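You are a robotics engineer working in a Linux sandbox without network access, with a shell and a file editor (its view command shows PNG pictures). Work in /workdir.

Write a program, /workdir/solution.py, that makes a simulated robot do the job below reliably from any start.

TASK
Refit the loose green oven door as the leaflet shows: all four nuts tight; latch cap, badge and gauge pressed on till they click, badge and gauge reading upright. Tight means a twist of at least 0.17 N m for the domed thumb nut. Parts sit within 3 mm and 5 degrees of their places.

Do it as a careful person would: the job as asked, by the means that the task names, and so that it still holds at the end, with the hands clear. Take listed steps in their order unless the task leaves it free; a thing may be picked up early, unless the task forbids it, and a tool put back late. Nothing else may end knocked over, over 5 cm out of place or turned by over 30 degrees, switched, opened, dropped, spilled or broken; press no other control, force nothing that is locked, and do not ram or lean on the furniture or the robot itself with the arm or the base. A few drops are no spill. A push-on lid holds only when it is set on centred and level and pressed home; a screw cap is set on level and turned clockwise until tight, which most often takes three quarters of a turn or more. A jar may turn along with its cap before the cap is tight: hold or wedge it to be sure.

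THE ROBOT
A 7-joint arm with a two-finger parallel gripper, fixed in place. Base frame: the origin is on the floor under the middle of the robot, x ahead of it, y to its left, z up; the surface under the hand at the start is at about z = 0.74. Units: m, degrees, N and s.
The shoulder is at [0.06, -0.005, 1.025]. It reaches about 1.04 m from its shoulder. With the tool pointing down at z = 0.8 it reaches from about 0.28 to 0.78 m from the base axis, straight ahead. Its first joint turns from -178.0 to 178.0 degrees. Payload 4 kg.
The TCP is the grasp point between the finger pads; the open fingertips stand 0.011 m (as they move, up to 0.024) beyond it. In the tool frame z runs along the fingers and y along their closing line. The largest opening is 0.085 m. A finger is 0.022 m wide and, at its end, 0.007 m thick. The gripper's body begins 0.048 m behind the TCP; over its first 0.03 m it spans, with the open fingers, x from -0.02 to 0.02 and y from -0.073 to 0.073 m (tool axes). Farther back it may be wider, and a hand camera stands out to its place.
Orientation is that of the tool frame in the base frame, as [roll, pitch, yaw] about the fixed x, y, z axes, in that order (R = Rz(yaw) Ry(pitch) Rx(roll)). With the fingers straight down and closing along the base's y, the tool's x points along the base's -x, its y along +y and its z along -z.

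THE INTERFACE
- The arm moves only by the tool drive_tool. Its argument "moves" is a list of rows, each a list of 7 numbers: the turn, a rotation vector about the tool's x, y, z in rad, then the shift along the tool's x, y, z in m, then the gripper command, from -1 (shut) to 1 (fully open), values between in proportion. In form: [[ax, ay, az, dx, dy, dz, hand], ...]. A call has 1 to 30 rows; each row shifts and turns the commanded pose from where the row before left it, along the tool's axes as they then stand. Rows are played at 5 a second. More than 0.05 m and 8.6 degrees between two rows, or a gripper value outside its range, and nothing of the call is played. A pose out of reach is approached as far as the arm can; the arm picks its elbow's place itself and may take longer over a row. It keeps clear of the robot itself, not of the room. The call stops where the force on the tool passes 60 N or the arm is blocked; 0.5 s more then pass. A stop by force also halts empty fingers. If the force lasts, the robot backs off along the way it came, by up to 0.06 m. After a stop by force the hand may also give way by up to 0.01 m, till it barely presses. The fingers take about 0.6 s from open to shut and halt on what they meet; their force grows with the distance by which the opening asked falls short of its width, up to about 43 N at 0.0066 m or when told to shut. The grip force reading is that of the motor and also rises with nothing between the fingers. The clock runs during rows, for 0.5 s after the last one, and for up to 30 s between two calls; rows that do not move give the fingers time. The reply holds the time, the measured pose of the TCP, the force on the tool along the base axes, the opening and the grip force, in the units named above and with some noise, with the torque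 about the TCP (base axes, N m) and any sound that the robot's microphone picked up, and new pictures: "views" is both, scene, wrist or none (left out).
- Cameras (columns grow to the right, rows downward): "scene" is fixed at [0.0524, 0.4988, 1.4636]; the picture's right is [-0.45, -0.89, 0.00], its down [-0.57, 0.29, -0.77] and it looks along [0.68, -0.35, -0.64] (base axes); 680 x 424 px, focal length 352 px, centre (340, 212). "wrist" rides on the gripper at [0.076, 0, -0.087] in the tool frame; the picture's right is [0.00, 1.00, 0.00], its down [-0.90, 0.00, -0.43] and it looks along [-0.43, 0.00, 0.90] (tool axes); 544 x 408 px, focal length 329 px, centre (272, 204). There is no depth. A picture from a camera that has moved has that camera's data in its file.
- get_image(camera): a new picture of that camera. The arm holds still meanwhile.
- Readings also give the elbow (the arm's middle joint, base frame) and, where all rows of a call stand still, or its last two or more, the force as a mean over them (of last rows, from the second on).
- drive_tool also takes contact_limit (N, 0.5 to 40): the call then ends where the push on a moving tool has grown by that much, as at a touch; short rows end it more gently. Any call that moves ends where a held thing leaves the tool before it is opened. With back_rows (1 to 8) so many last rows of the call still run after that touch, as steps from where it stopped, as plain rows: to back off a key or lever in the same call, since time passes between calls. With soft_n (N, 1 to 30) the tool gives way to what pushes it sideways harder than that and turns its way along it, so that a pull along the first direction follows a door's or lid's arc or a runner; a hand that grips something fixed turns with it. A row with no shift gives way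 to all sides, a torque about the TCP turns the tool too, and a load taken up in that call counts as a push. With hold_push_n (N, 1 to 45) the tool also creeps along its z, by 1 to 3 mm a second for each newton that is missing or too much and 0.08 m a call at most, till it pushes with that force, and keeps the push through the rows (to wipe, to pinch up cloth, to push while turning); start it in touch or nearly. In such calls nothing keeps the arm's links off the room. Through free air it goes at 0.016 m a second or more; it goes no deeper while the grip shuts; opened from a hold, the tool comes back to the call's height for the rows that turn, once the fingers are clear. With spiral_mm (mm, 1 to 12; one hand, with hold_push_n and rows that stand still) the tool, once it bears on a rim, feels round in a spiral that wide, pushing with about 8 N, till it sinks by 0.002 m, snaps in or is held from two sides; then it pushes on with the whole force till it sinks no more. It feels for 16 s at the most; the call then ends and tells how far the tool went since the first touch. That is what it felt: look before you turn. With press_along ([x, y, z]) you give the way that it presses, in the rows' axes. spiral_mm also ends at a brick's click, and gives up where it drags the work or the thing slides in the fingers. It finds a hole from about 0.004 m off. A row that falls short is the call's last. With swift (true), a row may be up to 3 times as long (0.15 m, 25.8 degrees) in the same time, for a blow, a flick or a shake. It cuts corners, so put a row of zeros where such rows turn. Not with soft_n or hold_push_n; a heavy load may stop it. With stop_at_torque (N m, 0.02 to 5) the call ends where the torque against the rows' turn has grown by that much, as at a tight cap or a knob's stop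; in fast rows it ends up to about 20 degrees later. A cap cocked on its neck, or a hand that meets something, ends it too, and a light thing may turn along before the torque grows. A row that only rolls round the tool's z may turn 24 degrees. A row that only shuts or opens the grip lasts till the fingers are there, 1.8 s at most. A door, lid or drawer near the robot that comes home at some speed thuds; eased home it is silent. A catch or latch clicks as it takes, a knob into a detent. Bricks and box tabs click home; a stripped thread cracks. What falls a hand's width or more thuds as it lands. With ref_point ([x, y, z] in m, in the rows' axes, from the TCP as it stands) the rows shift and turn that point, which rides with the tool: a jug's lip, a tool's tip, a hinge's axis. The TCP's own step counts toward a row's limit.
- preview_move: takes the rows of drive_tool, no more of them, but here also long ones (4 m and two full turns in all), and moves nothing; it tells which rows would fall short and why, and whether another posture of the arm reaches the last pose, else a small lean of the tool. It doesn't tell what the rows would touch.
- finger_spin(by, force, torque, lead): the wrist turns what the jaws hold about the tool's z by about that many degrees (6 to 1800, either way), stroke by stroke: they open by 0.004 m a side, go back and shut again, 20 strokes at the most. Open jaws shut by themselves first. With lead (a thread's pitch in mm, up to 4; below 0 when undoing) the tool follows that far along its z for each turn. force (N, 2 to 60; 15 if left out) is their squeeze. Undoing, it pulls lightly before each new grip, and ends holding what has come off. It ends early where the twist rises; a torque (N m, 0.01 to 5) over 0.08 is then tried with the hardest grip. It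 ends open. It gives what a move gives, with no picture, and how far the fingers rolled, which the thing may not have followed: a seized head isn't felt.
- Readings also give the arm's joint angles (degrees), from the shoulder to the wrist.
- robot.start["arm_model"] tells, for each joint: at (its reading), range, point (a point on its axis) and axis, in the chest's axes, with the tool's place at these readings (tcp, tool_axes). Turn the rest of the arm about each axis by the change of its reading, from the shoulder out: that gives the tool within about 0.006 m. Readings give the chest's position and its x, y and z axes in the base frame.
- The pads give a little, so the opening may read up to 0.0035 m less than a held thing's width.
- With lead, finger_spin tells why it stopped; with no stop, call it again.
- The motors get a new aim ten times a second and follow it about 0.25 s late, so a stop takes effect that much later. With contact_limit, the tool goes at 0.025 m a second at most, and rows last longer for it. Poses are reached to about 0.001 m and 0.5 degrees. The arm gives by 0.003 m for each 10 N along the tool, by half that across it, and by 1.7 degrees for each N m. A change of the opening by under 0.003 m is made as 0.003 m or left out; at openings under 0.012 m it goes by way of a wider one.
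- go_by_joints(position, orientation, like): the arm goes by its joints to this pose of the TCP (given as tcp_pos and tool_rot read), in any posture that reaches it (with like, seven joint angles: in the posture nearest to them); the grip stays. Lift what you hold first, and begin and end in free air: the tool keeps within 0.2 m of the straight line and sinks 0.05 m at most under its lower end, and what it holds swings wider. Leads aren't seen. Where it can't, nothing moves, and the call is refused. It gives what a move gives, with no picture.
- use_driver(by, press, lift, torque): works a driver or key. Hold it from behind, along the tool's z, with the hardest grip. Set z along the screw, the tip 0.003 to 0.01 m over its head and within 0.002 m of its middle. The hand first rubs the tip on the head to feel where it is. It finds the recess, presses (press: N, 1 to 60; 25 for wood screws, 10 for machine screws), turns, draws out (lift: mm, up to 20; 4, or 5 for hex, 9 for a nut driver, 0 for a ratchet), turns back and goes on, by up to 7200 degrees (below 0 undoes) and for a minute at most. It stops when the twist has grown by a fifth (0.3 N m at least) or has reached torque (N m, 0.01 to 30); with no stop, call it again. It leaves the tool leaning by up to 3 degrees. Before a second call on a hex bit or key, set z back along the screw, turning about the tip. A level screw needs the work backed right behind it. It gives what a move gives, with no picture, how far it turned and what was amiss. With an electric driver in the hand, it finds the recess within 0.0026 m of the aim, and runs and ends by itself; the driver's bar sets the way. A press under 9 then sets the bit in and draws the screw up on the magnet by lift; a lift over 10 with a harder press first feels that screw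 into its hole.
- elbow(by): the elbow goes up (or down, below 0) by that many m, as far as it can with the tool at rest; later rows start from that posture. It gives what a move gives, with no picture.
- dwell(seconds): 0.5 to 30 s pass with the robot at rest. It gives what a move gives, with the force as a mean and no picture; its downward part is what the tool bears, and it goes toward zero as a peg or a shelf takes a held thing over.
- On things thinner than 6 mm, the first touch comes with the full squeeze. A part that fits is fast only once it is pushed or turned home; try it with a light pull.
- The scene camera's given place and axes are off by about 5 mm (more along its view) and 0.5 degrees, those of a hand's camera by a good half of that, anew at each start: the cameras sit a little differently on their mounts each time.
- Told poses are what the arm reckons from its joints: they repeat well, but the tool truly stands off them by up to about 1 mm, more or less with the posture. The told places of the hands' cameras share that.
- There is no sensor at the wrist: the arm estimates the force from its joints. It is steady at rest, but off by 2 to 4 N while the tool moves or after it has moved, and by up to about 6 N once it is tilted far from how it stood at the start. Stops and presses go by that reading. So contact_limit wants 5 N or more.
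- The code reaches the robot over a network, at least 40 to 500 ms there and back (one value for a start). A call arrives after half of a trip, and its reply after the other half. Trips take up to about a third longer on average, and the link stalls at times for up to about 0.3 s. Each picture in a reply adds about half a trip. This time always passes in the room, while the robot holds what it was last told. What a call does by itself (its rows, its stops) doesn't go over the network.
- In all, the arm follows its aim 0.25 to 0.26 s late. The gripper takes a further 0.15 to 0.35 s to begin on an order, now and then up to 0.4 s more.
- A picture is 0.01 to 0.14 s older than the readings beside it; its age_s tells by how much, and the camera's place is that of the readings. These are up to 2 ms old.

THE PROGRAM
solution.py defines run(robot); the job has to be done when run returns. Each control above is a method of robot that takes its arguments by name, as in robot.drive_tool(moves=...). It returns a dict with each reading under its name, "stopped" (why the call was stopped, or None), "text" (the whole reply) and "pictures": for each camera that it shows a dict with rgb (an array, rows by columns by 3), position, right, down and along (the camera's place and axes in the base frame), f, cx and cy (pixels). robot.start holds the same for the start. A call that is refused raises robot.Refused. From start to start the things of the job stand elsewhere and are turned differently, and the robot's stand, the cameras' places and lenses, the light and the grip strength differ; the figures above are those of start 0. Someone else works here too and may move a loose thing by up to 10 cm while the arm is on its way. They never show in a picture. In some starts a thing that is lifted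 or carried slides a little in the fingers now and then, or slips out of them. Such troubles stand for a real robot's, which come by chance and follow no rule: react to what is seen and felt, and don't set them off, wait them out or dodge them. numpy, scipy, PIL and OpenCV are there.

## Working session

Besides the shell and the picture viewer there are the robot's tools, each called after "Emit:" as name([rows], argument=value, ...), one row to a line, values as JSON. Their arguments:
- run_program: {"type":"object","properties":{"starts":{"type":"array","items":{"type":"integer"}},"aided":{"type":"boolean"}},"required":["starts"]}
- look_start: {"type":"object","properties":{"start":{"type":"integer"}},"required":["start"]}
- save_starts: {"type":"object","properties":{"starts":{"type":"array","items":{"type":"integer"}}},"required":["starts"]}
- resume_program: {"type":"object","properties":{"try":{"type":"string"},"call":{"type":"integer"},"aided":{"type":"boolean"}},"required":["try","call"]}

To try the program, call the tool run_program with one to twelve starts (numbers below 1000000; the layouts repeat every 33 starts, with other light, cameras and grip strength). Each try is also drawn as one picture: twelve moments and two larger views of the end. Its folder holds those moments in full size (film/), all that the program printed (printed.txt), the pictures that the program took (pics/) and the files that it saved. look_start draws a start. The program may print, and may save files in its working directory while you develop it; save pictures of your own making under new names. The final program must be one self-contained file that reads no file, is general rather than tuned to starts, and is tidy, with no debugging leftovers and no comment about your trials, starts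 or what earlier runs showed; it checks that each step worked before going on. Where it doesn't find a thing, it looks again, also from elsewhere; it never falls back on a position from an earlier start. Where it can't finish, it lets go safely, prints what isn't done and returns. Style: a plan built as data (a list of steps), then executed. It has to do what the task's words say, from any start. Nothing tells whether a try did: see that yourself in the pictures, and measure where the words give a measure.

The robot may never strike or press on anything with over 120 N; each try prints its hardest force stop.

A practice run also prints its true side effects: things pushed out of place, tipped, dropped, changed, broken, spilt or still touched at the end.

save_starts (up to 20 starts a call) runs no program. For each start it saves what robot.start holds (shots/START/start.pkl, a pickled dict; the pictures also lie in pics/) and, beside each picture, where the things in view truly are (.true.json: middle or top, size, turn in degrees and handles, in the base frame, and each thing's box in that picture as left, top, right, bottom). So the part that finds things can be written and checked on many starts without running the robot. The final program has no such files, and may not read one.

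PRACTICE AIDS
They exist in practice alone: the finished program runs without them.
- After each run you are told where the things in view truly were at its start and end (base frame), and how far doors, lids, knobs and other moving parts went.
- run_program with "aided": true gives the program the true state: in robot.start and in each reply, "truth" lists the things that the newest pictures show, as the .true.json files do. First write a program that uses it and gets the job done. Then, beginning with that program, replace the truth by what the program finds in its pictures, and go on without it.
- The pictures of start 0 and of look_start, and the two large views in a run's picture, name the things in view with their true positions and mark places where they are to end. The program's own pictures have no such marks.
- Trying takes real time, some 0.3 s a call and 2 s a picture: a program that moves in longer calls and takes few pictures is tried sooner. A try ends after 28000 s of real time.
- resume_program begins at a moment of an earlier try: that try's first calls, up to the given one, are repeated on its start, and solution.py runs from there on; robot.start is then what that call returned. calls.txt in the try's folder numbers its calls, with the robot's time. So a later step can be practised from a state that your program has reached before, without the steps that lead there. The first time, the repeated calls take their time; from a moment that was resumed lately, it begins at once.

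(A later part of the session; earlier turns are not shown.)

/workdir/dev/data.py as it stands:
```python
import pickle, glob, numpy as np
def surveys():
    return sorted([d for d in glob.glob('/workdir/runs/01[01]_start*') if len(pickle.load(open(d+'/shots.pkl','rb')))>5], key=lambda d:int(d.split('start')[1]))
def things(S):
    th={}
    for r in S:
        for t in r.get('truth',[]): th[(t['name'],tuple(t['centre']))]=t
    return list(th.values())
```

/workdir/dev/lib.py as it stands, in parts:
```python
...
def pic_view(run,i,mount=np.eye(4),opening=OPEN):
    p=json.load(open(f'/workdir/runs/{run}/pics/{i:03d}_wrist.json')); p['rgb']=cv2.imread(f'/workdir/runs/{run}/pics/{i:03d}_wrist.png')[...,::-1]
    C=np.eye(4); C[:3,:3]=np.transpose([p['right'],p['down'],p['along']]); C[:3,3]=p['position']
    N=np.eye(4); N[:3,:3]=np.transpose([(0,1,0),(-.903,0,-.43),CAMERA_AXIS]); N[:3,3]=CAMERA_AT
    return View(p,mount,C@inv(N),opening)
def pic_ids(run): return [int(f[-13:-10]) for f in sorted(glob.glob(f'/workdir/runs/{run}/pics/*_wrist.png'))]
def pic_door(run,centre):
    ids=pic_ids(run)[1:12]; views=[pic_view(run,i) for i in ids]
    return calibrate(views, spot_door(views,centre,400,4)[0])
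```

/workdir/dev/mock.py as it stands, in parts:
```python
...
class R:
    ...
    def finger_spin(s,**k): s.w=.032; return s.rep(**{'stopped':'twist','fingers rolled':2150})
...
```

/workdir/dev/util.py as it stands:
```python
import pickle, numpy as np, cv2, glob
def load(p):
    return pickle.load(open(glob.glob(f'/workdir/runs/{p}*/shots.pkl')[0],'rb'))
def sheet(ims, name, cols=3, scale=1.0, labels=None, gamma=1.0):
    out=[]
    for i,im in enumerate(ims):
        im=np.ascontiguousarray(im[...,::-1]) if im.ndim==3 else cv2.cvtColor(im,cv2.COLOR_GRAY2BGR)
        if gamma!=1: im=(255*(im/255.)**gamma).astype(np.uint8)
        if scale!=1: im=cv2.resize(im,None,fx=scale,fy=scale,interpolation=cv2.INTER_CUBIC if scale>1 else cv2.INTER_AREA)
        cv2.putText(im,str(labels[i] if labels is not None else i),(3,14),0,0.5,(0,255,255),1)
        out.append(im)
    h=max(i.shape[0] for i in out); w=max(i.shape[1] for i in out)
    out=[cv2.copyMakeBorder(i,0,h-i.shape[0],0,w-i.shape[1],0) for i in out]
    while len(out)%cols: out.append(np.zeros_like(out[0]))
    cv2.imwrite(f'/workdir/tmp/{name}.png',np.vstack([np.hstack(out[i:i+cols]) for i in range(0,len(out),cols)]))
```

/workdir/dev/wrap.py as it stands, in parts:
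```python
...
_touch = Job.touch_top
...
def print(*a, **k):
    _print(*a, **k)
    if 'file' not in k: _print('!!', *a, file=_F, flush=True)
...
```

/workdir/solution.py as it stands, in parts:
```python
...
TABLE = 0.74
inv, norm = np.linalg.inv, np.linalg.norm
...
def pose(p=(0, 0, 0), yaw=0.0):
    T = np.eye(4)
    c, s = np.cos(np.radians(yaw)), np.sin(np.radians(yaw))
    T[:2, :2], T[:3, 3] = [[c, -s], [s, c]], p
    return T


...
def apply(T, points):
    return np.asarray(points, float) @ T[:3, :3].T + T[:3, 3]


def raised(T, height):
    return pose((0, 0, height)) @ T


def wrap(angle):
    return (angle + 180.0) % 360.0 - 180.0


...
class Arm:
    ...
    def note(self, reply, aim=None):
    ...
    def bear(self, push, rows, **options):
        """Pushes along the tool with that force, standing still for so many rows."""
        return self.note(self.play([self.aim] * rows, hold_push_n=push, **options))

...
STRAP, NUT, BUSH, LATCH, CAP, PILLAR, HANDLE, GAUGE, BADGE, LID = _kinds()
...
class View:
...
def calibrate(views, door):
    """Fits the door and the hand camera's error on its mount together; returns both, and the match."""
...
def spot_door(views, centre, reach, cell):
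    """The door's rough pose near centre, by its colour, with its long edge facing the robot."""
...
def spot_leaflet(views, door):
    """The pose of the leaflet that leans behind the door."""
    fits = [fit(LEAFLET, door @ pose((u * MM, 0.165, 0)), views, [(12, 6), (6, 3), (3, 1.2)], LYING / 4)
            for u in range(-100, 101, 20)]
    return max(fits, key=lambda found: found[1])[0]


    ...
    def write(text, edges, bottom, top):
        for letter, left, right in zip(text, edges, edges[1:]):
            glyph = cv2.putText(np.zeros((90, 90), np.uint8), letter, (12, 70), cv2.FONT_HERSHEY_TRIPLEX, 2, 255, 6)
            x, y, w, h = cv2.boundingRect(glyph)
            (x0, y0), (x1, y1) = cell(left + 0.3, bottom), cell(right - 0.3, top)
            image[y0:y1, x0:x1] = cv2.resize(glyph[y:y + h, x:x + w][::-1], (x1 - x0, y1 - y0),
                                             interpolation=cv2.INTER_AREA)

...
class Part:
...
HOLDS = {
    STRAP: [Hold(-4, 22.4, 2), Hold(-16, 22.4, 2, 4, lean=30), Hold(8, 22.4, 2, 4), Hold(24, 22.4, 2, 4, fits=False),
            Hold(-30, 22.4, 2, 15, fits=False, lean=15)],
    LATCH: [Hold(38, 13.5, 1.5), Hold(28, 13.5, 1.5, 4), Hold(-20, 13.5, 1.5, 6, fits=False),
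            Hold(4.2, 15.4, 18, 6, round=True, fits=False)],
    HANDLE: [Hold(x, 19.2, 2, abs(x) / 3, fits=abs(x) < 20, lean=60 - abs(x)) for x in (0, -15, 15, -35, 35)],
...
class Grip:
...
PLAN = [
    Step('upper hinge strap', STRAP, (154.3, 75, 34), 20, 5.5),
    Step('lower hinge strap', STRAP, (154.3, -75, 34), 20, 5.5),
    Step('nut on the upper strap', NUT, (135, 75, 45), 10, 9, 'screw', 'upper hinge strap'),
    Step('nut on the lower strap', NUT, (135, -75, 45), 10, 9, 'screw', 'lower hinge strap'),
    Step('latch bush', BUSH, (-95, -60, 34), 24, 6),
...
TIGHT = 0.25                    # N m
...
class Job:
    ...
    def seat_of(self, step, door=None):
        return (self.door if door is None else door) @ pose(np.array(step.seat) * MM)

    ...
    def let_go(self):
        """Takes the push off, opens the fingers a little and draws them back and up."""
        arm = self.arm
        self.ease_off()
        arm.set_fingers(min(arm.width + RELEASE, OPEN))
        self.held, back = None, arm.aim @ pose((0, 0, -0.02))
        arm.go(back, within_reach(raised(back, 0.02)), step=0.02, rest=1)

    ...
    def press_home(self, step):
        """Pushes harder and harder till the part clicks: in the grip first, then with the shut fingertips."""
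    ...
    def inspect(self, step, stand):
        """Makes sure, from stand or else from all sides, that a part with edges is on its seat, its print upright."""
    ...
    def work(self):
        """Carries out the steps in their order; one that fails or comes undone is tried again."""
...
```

Emit:
resume_program(try="039_start1024", call=90, aided=true)

```text
start 1024: the program ran to its end; ended at 624 s after 10 calls; force stops 0; side effects: none; picture: runs/040_start1024/film.png
truly, at the start (base frame, m): hinge strap middle [0.408, -0.333, 0.751], turned 126.0 degrees; hinge strap middle [0.605, -0.298, 0.751], turned 17.0 degrees; handle pillar middle [0.344, 0.278, 0.753], turned -140.0 degrees; handle pillar middle [0.293, 0.268, 0.753], turned 150.0 degrees; handle bar middle [0.549, 0.226, 0.745], turned -171.0 degrees; latch bush middle [0.292, 0.223, 0.744], turned -121.0 degrees; latch bar middle [0.526, 0.283, 0.757], turned 0.0 degrees; domed thumb nut middle [0.3, -0.123, 0.749], turned -50.0 degrees; domed thumb nut middle [0.319, -0.392, 0.749], turned -14.0 degrees; domed thumb nut middle [0.491, -0.268, 0.749], turned -9.0 degrees; domed thumb nut middle [0.632, -0.406, 0.749], turned 69.0 degrees; latch cap middle [0.415, 0.293, 0.747], turned -110.0 degrees; name badge middle [0.708, 0.289, 0.745], turned 109.0 degrees; heat gauge middle [0.291, 0.006, 0.749], turned -60.0 degrees; loose oven door middle [0.475, -0.03, 0.78], turned -90.0 degrees; leaflet middle [0.735, -0.02, 0.873], turned -89.0 degrees
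truly, at the end (base frame, m): hinge strap middle [0.4, -0.183, 0.785], turned -90.0 degrees; hinge strap middle [0.55, -0.184, 0.785], turned -90.0 degrees; handle pillar middle [0.344, 0.278, 0.753], turned -140.0 degrees; handle pillar middle [0.293, 0.268, 0.753], turned 150.0 degrees; handle bar middle [0.549, 0.226, 0.745], turned -171.0 degrees; latch bush middle [0.292, 0.223, 0.744], turned -121.0 degrees; latch bar middle [0.526, 0.283, 0.757], turned 0.0 degrees; domed thumb nut middle [0.3, -0.123, 0.749], turned -50.0 degrees; domed thumb nut middle [0.4, -0.165, 0.795], turned -71.0 degrees; domed thumb nut middle [0.55, -0.165, 0.795], turned -6.0 degrees; domed thumb nut middle [0.632, -0.406, 0.749], turned 69.0 degrees; latch cap middle [0.415, 0.293, 0.747], turned -110.0 degrees; name badge middle [0.708, 0.289, 0.745], turned 109.0 degrees; heat gauge middle [0.291, 0.006, 0.749], turned -60.0 degrees; loose oven door middle [0.475, -0.03, 0.78], turned -90.0 degrees; model hotplate lid middle [0.38, -0.46, 0.746], turned -88.0 degrees
t: 590.4
tcp_pos: [0.4007, -0.1661, 0.8143]
tool_rot: [178.5, -2.6, 153.4]
force: [-0.6, -1.1, 0.1]
mean force: [-0.78, -1.03, 0.08]
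ft_torque: [0.17, -0.13, 0.06]
grip_width: 0.0361
grip_force: 0.0
joint angles: [10.3, 41.8, 56.4, 116.4, -46.6, 51.4, -133.3]
elbow: [0.341, 0.0429, 1.335]
chest position: [0.0001, -0.0001, 1.0247]
chest axes: [[1.0, 0.0, 0.0], [0.0, 1.0, 0.0], [0.0, 0.0, 1.0]]
fingers rolled: 270.0
strokes: 3
finger_spin 0 602.2 [135.  -74.2  74.4] [179.  -3. 145.] F [-1.  0. -0.] w 36.1 [  12.   43.   58.  116.  -48.   53. -140.] the twist at the wrist rose to the torque asked for None 8.0
t: 602.2
tcp_pos: [0.4005, -0.1659, 0.8144]
tool_rot: [179.1, -2.9, 145.4]
force: [-0.7, 0.0, -0.2]
mean force: [-0.66, 0.08, -0.28]
ft_torque: [-0.11, -0.1, 0.07]
grip_width: 0.0361
grip_force: 0.1
joint angles: [11.6, 42.9, 58.4, 116.3, -47.7, 52.6, -140.3]
elbow: [0.346, 0.05, 1.3301]
chest position: [0.0001, -0.0001, 1.0247]
chest axes: [[1.0, 0.0, 0.0], [0.0, 1.0, 0.0], [0.0, 0.0, 1.0]]
fingers rolled: 8.0
strokes: 2
stopped: the twist at the wrist rose to the torque asked for
drive_tool 1 603.5 [135.  -74.2  74.4] [179.  -3. 145.] F [-1. -0. -0.] w 48.8 [  12.   43.   58.  116.  -48.   53. -140.] None None None
drive_tool 30 610.2 [135.2 -73.6  89.1] [-177.    0.   31.] F [-2. -0. -2.] w 48.8 [-33.  30.  -8. 114.   5.  39.  53.] None None None
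drive_tool 18 614.4 [136.5 -73.7 115.7] [179.  -3. 145.] F [-1. -0. -0.] w 48.8 [-57.  34. -43. 111.  28.  49. 144.] None None None
elbow 0 615.9 [136.3 -73.7 115.7] [179.  -3. 145.] F [ 0.  0. -0.] w 48.8 [-47.  29. -27. 112.  16.  45. 156.] None None None
drive_tool 3 617.2 [134.5 -74.9 105.2] [180.  -0. 146.] F [ 0. -0. -0.] w 48.8 [-45.  29. -26. 115.  19.  40. 154.] None None None
drive_tool 1 618.8 [134.8 -75.  105.1] [-180.   -0.  146.] F [ 0. -0. -1.] w 0.0 [-45.  29. -25. 115.  19.  40. 153.] None None None
drive_tool 8 621.1 [135.  -75.1  88.3] [180.  -0. 145.] F [-1. -1. -0.] w 0.0 [-44.  31. -24. 116.  20.  37. 152.] stopped in row 8: the force on the tool changed by as much as was asked; the commanded pose now lies on the row's line, as far along as the tool got None None
proud 1.219335714409242
drive_tool 1 622.4 [135.1 -74.9  88.3] [180.  -0. 145.] F [-0. -1. -1.] w 12.8 [-44.  31. -24. 116.  20.  37. 152.] None None None
drive_tool 4 623.8 [134.8 -74.8 128.8] [180.  -0. 145.] F [-0. -1. -2.] w 12.8 [-47.  26. -28. 114.  17.  44. 155.] None None None
```

```bash
cd /workdir/dev; cat > /tmp/mk.py <<'E'
import sys; sys.path.insert(0,'/workdir/dev')
from lib import *
run='039_start1024'
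door,mount,m=pic_door(run,(.475,-.03,.74)); print(m,door[:3,3])
src=open('/workdir/tmp/solution_039.py').read()
src+=f'''

class Spy:
    def __init__(s, r): s.r, s.start, s.Refused = r, r.start, r.Refused
    def __getattr__(s, name):
        def call(**kw):
            r = getattr(s.r, name)(**kw)
            if 'tcp_pos' in r:
                print(len(kw.get('moves', [])), {{k: v for k, v in kw.items() if k != 'moves'}}, '%.1f' % r['t'], (apply(inv(DOORPOSE), r['tcp_pos']) * 1000).round(1), 'F', np.round(r['force']), 'w %.1f' % (r['grip_width'] * 1000), (r['stopped'] or '')[:70], r.get('heard') or '')
            return r
        return call
DOORPOSE = np.array({door.tolist()})
def run(robot):
    print(robot.start['text'][:200], robot.start['stopped'], robot.start['grip_width'])
    job = Job(Spy(robot)); job.door = job.bench = DOORPOSE; job.leaflet = DOORPOSE @ pose((0, .165, 0))
    job.mount = np.array({mount.tolist()})
    job.fitted = PLAN[:13]; arm = job.arm; arm.opening = 0; step = PLAN[12]
    job.held = Part(GAUGE, job.seat_of(step)); job.in_hand = inv(arm.at) @ job.held.pose
    job.grip = Grip(arm.at, 0.06, HOLDS[GAUGE][0], True)
    job.loose = [Part(BADGE, pose((.708, .289, TABLE), 109))]
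    arm.bear(10, 4)
    job.press_home(step)
    job.inspect(step, raised(arm.aim, 0.04))
    job.todo = PLAN[13:]
    job.work()
'''
open('/workdir/solution.py','w').write(src)
E
python /tmp/mk.py
```

```text
0.5439496438019324 [ 0.47464892 -0.03085214  0.74      ]
```

Emit:
resume_program(try="039_start1024", call=297, aided=true)

```text
start 1024: the program crashed; ended at 1033 s after 13 calls; force stops 1, the hardest at 60 N; side effects: none; picture: runs/041_start1024/film.png
truly, at the start (base frame, m): hinge strap middle [0.408, -0.333, 0.751], turned 126.0 degrees; hinge strap middle [0.605, -0.298, 0.751], turned 17.0 degrees; handle pillar middle [0.344, 0.278, 0.753], turned -140.0 degrees; handle pillar middle [0.293, 0.268, 0.753], turned 150.0 degrees; handle bar middle [0.549, 0.226, 0.745], turned -171.0 degrees; latch bush middle [0.292, 0.223, 0.744], turned -121.0 degrees; latch bar middle [0.526, 0.283, 0.757], turned 0.0 degrees; domed thumb nut middle [0.3, -0.123, 0.749], turned -50.0 degrees; domed thumb nut middle [0.319, -0.392, 0.749], turned -14.0 degrees; domed thumb nut middle [0.491, -0.268, 0.749], turned -9.0 degrees; domed thumb nut middle [0.632, -0.406, 0.749], turned 69.0 degrees; latch cap middle [0.415, 0.293, 0.747], turned -110.0 degrees; name badge middle [0.708, 0.289, 0.745], turned 109.0 degrees; heat gauge middle [0.291, 0.006, 0.749], turned -60.0 degrees; loose oven door middle [0.475, -0.03, 0.78], turned -90.0 degrees; leaflet middle [0.735, -0.02, 0.873], turned -89.0 degrees
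truly, at the end (base frame, m): hinge strap middle [0.4, -0.183, 0.785], turned -90.0 degrees; hinge strap middle [0.55, -0.184, 0.785], turned -90.0 degrees; handle pillar middle [0.332, 0.191, 0.75], turned 86.0 degrees; handle pillar middle [0.293, 0.268, 0.753], turned 150.0 degrees; handle bar middle [0.549, 0.226, 0.745], turned -171.0 degrees; latch bush middle [0.415, 0.065, 0.778], turned -170.0 degrees; latch bar middle [0.526, 0.258, 0.757], turned 22.0 degrees; domed thumb nut middle [0.3, -0.123, 0.749], turned -50.0 degrees; domed thumb nut middle [0.4, -0.165, 0.795], turned -71.0 degrees; domed thumb nut middle [0.55, -0.165, 0.795], turned -6.0 degrees; domed thumb nut middle [0.632, -0.406, 0.749], turned 69.0 degrees; latch cap middle [0.415, 0.065, 0.798], turned -55.0 degrees; name badge middle [0.708, 0.289, 0.745], turned 109.0 degrees; heat gauge middle [0.291, 0.006, 0.749], turned -60.0 degrees; loose oven door middle [0.475, -0.03, 0.78], turned -90.0 degrees; leaflet middle [0.751, -0.056, 0.873], turned -91.0 degrees
t: 1004.4
tcp_pos: [0.4687, 0.3652, 0.7704]
tool_rot: [176.2, -12.6, -89.8]
force: [-1.3, -0.3, -0.3]
ft_torque: [0.06, -0.17, 0.1]
grip_width: 0.0
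grip_force: 43.1
joint angles: [51.0, 57.2, 12.4, 68 None 0.0
4 {'hold_push_n': 10} 1005.9 [-394.5   -5.8   25.7] F [-3. -2. 12.] w 0.0  
5 {'hold_push_n': 14} 1007.5 [-394.5   -5.8   25.7] F [-4. -2. 15.] w 0.0  
5 {'hold_push_n': 22} 1009.2 [-394.4   -5.8   25.6] F [-6. -3. 23.] w 0.0  
5 {'hold_push_n': 30} 1010.8 [-394.3   -5.8   25.5] F [-7. -3. 31.] w 0.0  
6 {} 1012.7 [-394.2   -6.2   25.5] F [-3.  0. 18.] w 0.0  
1 {} 1014.4 [-394.6   -6.    26.6] F [ 0. -1.  1.] w 12.8  
4 {} 1015.9 [-395.5   -5.5   53.8] F [-1.  0. -1.] w 12.8  
2 {} 1016.9 [-397.8   -5.1   66.2] F [-1. -0. -2.] w 12.8  
3 {'views': 'wrist'} 1019.2 [-398.2   -4.9  106.8] F [-1.  0. -0.] w 84.7  
13 {'views': 'wrist'} 1023.2 [ 39.1  60.5 127.3] F [-1.  0.  0.] w 84.7  
13 {'views': 'wrist'} 1026.6 [ 37.5  82.1 127.2] F [-0. -1. -1.] w 84.7  
13 {'views': 'wrist'} 1029.9 [ 15.   84.7 127.2] F [-0. -0. -0.] w 84.7  
13 {'views': 'wrist'} 1033.3 [  8.6  63.3 127.6] F [-0. -0. -1.] w 84.7  
Traceback (most recent call last):
  File "solution.py", line 1829, in run
    job.press_home(step)
    ~~~~~~~~~~~~~~^^^^^^
  File "solution.py", line 1690, in press_home
    self.inspect(step, raised(arm.aim, 0.04))
    ~~~~~~~~~~~~^^^^^^^^^^^^^^^^^^^^^^^^^^^^^
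  File "solution.py", line 1729, in inspect
    raise Trouble(f'the {kind.name} does not show on its seat')
<run_path>.Trouble: the gauge does not show on its seat
```

```bash
cd /workdir; cp tmp/solution_039.py solution.py
```

```text
(no output)
```

```bash
cd /workdir/dev; cat > /tmp/mk.py <<'E'
import sys; sys.path.insert(0,'/workdir/dev')
from lib import *
run='039_start1024'
ids=pic_ids(run)[1:12]; views=[pic_view(run,i) for i in ids]
door,mount,m=calibrate(views, spot_door(views,(.475,-.03,.74),400,4)[0]); leaf=spot_leaflet(views,door)
src=open('/workdir/tmp/solution_039.py').read()+'QUICK = [10, 11]\n'+open('/workdir/dev/wrap.py').read()
src+=f'''

def _run(robot):
    job = Job(robot); job.door = job.bench = np.array({door.tolist()}); job.leaflet = np.array({leaf.tolist()})
    job.mount = np.array({mount.tolist()})
    job.fitted = PLAN[:4]; job.todo = PLAN[4:]; arm = job.arm
    job.loose = [Part(k, pose((x, y, TABLE), a), 1.0) for k, x, y, a in ((PILLAR, .344, .278, 0), (PILLAR, .293, .268, 0), (HANDLE, .549, .226, -171), (BUSH, .292, .223, 0), (LATCH, .526, .283, 0), (NUT, .3, -.123, 0), (NUT, .632, -.406, 0), (CAP, .415, .293, 0), (BADGE, .708, .289, 109), (GAUGE, .291, .006, -60), (LID, .38, -.46, 0))]
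    reply = arm.note(robot.r.finger_spin(by=270, force=15, torque=TIGHT, lead=1.0))
    arm.opening = arm.width
    job.let_go(); _touch(job, PLAN[3]); job.let_go()
    job.work()
'''
open('/workdir/solution.py','w').write(src)
E
python /tmp/mk.py
```

```text
(no output)
```

Emit:
resume_program(try="039_start1024", call=90, aided=true)

```text
start 1024: the program ran to its end; ended at 1094 s after 219 calls; force stops 0; side effects: none; picture: runs/042_start1024/film.png
truly, at the start (base frame, m): hinge strap middle [0.408, -0.333, 0.751], turned 126.0 degrees; hinge strap middle [0.605, -0.298, 0.751], turned 17.0 degrees; handle pillar middle [0.344, 0.278, 0.753], turned -140.0 degrees; handle pillar middle [0.293, 0.268, 0.753], turned 150.0 degrees; handle bar middle [0.549, 0.226, 0.745], turned -171.0 degrees; latch bush middle [0.292, 0.223, 0.744], turned -121.0 degrees; latch bar middle [0.526, 0.283, 0.757], turned 0.0 degrees; domed thumb nut middle [0.3, -0.123, 0.749], turned -50.0 degrees; domed thumb nut middle [0.319, -0.392, 0.749], turned -14.0 degrees; domed thumb nut middle [0.491, -0.268, 0.749], turned -9.0 degrees; domed thumb nut middle [0.632, -0.406, 0.749], turned 69.0 degrees; latch cap middle [0.415, 0.293, 0.747], turned -110.0 degrees; name badge middle [0.708, 0.289, 0.745], turned 109.0 degrees; heat gauge middle [0.291, 0.006, 0.749], turned -60.0 degrees; loose oven door middle [0.475, -0.03, 0.78], turned -90.0 degrees; leaflet middle [0.735, -0.02, 0.873], turned -89.0 degrees
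truly, at the end (base frame, m): hinge strap middle [0.4, -0.184, 0.785], turned -90.0 degrees; hinge strap middle [0.55, -0.185, 0.785], turned -90.0 degrees; handle pillar middle [0.501, 0.142, 0.787], turned -165.0 degrees; handle bar middle [0.5, 0.092, 0.805], turned -90.0 degrees; latch bush middle [0.416, 0.064, 0.778], turned -95.0 degrees; latch bar middle [0.415, 0.118, 0.799], turned -90.0 degrees; domed thumb nut middle [0.5, 0.142, 0.825], turned 15.0 degrees; domed thumb nut middle [0.4, -0.165, 0.795], turned -71.0 degrees; domed thumb nut middle [0.55, -0.165, 0.795], turned -6.0 degrees; domed thumb nut middle [0.5, 0.042, 0.825], turned -156.0 degrees; latch cap middle [0.415, 0.065, 0.798], turned -55.0 degrees; name badge middle [0.39, -0.055, 0.779], turned -90.0 degrees; heat gauge middle [0.545, -0.055, 0.783], turned -90.0 degrees; loose oven door middle [0.475, -0.03, 0.78], turned -90.0 degrees; leaflet middle [0.735, -0.02, 0.873], turned -89.0 degrees; model hotplate lid middle [0.38, -0.46, 0.746], turned -88.0 degrees
latch bush: the arm was stopped on its way: stopped in row 6: the held thing left the tool; the commanded pose is now the measured one
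```

```bash
cd /workdir; cp tmp/solution_039.py solution.py; grep -n "stopped" runs/042_start1024/log.txt | grep -v "as much as was asked" | cut -c1-330
```

```text
19:  #16 638s ['travel'] 11{'views': 'wrist'} uvz [-167.6, -116.4, 97.6] F [0, -1, 0] w 0.0 J [51, 25, 35, 126, -26, 36, 36] stopped in row 6: the held thing left the tool; the commanded pose is now the measured one {'stopped in row 6': 'the held thing left the tool; the commanded pose is now the measured one'}
20:!! latch bush: the arm was stopped on its way: stopped in row 6: the held thing left the tool; the commanded pose is now the measured one
```

```bash
cd /workdir; awk '/== 12 /{f=1} f' runs/042_start1024/log.txt | grep -v "fit \|print " | cut -c1-170 | sed 's/ J \[[^]]*\]//' ; echo; awk '/== 6 /{f=1} /== 7 /{f=0} f' runs/042_start1024/log.txt | grep -v "fit \|print " | cut -c1-170 | sed 's/ J \[[^]]*\]//' | tail -14
```

```text
== 12 heat gauge real 1370
  #164 985s ['travel'] 14{'views': 'wrist'} uvz [-37.0, -183.0, 129.8] F [-1, 0, -1] w 84.7  
  #165 988s ['travel'] 5{'views': 'wrist'} uvz [-36.5, -183.5, 69.9] F [0, 0, 0] w 84.7  
  #166 990s ['grasp'] 4 uvz [-36.5, -183.5, 70.1] F [0, -1, 0] w 62.0  
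  #167 992s ['grasp'] 8{'contact_limit': 10} uvz [-36.3, -183.8, 30.8] F [-1, 0, 0] w 62.0  
  #168 994s ['shut_on'] 1 uvz [-36.3, -183.4, 30.6] F [-1, 0, 0] w 43.6  
  #170 997s ['travel'] 7 uvz [29.7, -16.6, 75.3] F [-1, 0, 0] w 43.6  
  #171 998s ['put_down'] 5{'contact_limit': 6} uvz [29.6, -17.4, 64.6] F [-1, 0, 5] w 43.6  
  #172 1000s ['let_go'] 1 uvz [29.7, -17.4, 64.7] F [0, 0, 0] w 57.2  
  #173 1002s ['let_go'] 4 uvz [29.8, -13.3, 103.0] F [-1, 0, -2] w 57.2  
  #174 1003s ['travel'] 4{'views': 'wrist'} uvz [28.9, -18.3, 161.9] F [0, 0, -1] w 85.1  
  #175 1006s ['travel'] 5{'views': 'wrist'} uvz [30.5, -19.0, 101.4] F [0, 0, -2] w 85.1  
  #176 1008s ['grasp'] 4 uvz [30.5, -18.8, 101.9] F [0, 0, -2] w 62.5  
  #177 1011s ['grasp'] 8{'contact_limit': 10} uvz [29.8, -18.2, 62.6] F [-1, -1, 1] w 62.5  
  #178 1013s ['shut_on'] 1 uvz [29.6, -18.3, 62.9] F [0, 0, 0] w 43.6  
  #179 1015s ['travel'] 7{'views': 'wrist'} uvz [25.8, 70.1, 76.1] F [0, 0, -1] w 43.6  
  #180 1017s ['set_on'] 2 uvz [25.7, 70.4, 75.7] F [0, 0, 0] w 43.6  
  #181 1019s ['set_on'] 4{'contact_limit': 6} uvz [25.1, 70.0, 67.7] F [-1, 0, 0] w 43.6 stopped in row 4: the force on the tool changed by
  #182 1020s ['set_on'] 4{'hold_push_n': 10} uvz [25.0, 70.3, 67.5] F [-4, 0, 10] w 43.6  
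  #183 1022s ['press_home'] 5{'hold_push_n': 14} uvz [25.0, 70.5, 67.4] F [-5, 1, 14] w 43.6  
  #184 1024s ['press_home'] 5{'hold_push_n': 22} uvz [25.0, 70.4, 67.3] F [-6, 1, 22] w 43.6  
  #185 1026s ['press_home'] 5{'hold_push_n': 30} uvz [24.9, 70.5, 67.2] F [-9, 1, 30] w 43.6  
  #186 1027s ['ease_off'] 6 uvz [25.0, 70.5, 67.4] F [-5, 1, 14] w 43.6  
  #187 1029s ['let_go'] 1 uvz [25.1, 70.2, 67.5] F [-1, -1, 0] w 57.2  
  #188 1030s ['let_go'] 4 uvz [25.6, 70.6, 99.9] F [0, 0, -2] w 57.2  
  #189 1032s ['let_go'] 2 uvz [24.8, 70.2, 107.3] F [0, 0, -1] w 57.2  
  #190 1034s ['travel'] 3{'views': 'wrist'} uvz [25.7, 69.7, 147.6] F [-1, -1, -1] w 85.1  
  #191 1035s ['travel'] 3 uvz [25.1, 69.9, 93.8] F [0, 0, 0] w 85.1  
  #192 1038s ['touch_top'] 1 uvz [25.0, 70.3, 94.2] F [0, 0, 0] w 0.0  
  #193 1040s ['touch_top'] 8{'contact_limit': 6} uvz [25.2, 69.7, 77.0] F [0, 0, 1] w 0.0 stopped in row 8: the force on the tool changed b
     proud 0.9
  #194 1042s ['press_home'] 6{'hold_push_n': 30} uvz [25.1, 70.1, 76.6] F [-9, 1, 31] w 0.0  
  #195 1044s ['press_home'] 6{'hold_push_n': 38} uvz [25.1, 69.6, 75.9] F [-11, 1, 38] w 0.0  {'heard': 'snap'}
  #196 1045s ['press_on'] 4{'hold_push_n': 44.5} uvz [25.1, 69.6, 75.8] F [-14, 1, 46] w 0.0  
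  #197 1047s ['ease_off'] 6 uvz [24.8, 70.1, 75.9] F [-6, 0, 22] w 0.0  
  #198 1049s ['let_go'] 1 uvz [24.9, 70.6, 76.0] F [-2, -1, 2] w 12.8  
  #199 1051s ['let_go'] 5 uvz [24.7, 70.0, 105.0] F [0, -1, -2] w 12.8  
  #200 1052s ['let_go'] 2 uvz [25.3, 70.9, 116.0] F [0, -1, -2] w 12.8  
  #201 1054s ['travel'] 3{'views': 'wrist'} uvz [24.9, 70.9, 156.5] F [-1, -1, 0] w 85.1  
== 13 name badge real 1716
  #202 1060s ['travel'] 23{'views': 'wrist'} uvz [-318.5, 228.6, 124.8] F [0, 0, -1] w 85.1  
  #203 1063s ['travel'] 5{'views': 'wrist'} uvz [-319.2, 231.3, 65.3] F [-1, -1, 0] w 85.1  
  #204 1065s ['grasp'] 4 uvz [-318.8, 232.6, 65.4] F [-1, 0, 0] w 46.4  
  #205 1067s ['grasp'] 8{'contact_limit': 10} uvz [-318.9, 232.3, 25.5] F [-2, -1, 0] w 46.4  
  #206 1069s ['shut_on'] 1 uvz [-318.8, 232.6, 25.3] F [-1, -1, 0] w 27.9  
  #207 1076s ['travel'] 30 uvz [12.2, -78.1, 129.1] F [-1, -1, -1] w 27.9  
  #208 1078s ['travel'] 5{'views': 'wrist'} uvz [25.7, -86.3, 74.1] F [-1, -1, 0] w 27.9  
  #209 1079s ['set_on'] 2 uvz [24.9, -84.4, 70.0] F [-1, -1, 0] w 27.9  
  #210 1081s ['set_on'] 5{'contact_limit': 6} uvz [24.5, -84.8, 60.7] F [-1, 0, 1] w 27.9 stopped in row 5: the force on the tool change
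  #211 1083s ['press_home'] 5{'hold_push_n': 14} uvz [24.4, -84.4, 60.5] F [-2, 1, 12] w 27.9  
  #212 1084s ['press_home'] 5{'hold_push_n': 22} uvz [24.1, -84.8, 59.7] F [-5, 2, 21] w 27.9  {'heard': 'snap'}
  #213 1086s ['press_on'] 4{'hold_push_n': 26.8} uvz [24.2, -84.8, 59.7] F [-6, 3, 26] w 27.9  
  #214 1088s ['ease_off'] 6 uvz [24.1, -84.8, 59.7] F [-2, 0, 7] w 27.9  
  #215 1089s ['let_go'] 1 uvz [24.1, -84.8, 59.7] F [0, 0, 1] w 41.1  
  #216 1091s ['let_go'] 5 uvz [25.0, -84.5, 97.2] F [0, -1, 0] w 41.1  
  #217 1092s ['travel'] elbow{'by': 0.2} uvz [25.2, -84.6, 97.1] F [0, 0, 0] w 41.1  {'out of reach, approached as far as the arm can': '
  #218 1094s ['travel'] 3{'views': 'wrist'} uvz [24.5, -84.4, 136.6] F [0, 0, 0] w 85.1  
real 1875

  #60 743s ['shut_on'] 1 uvz [-323.5, -59.6, 27.3] F [-1, -1, 1] w 21.6  
  #61 745s ['grasp'] 1 uvz [-323.5, -59.6, 27.3] F [-1, -1, 1] w 33.7  
  #62 748s ['grasp'] 12 uvz [-323.2, -58.8, 26.3] F [0, 1, 1] w 33.7  
  #63 749s ['shut_on'] 1 uvz [-323.4, -59.1, 26.3] F [0, 0, 1] w 21.6  
  #64 752s ['travel'] 10{'views': 'wrist'} uvz [-94.4, -59.3, 128.4] F [0, 0, 0] w 21.6  
  #65 753s ['travel'] 4{'views': 'wrist'} uvz [-94.5, -59.6, 93.5] F [0, 0, -1] w 21.6  
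  #66 754s ['set_on'] 2 uvz [-94.9, -58.2, 89.4] F [0, -1, 0] w 21.6  
  #67 756s ['set_on'] 6{'contact_limit': 6} uvz [-95.6, -59.2, 77.8] F [-1, 1, 0] w 21.6 stopped in row 6: the force on the tool changed by a
  #68 758s ['set_on'] 4{'hold_push_n': 10} uvz [-95.7, -59.1, 77.5] F [-3, 2, 10] w 21.6  
  #69 760s ['press_home'] 5{'hold_push_n': 14} uvz [-95.7, -59.3, 76.7] F [-6, 1, 15] w 21.6  {'heard': 'snap'}
  #70 761s ['press_on'] 4{'hold_push_n': 20.6} uvz [-95.7, -59.3, 76.6] F [-7, 1, 22] w 21.6  
  #71 763s ['ease_off'] 6 uvz [-95.7, -59.3, 76.6] F [-4, 1, 8] w 21.6  
  #72 765s ['let_go'] 1 uvz [-95.7, -59.3, 76.6] F [0, 0, 0] w 34.3  
  #73 766s ['let_go'] 5 uvz [-95.3, -58.6, 113.8] F [0, 0, -3] w 34.3  
```

```bash
cd /workdir; cat dev/src/*.py | cmp - solution.py && cmp solution.py runs/039_start1024/solution.py && echo "same final file"
```

```text
same final file
```

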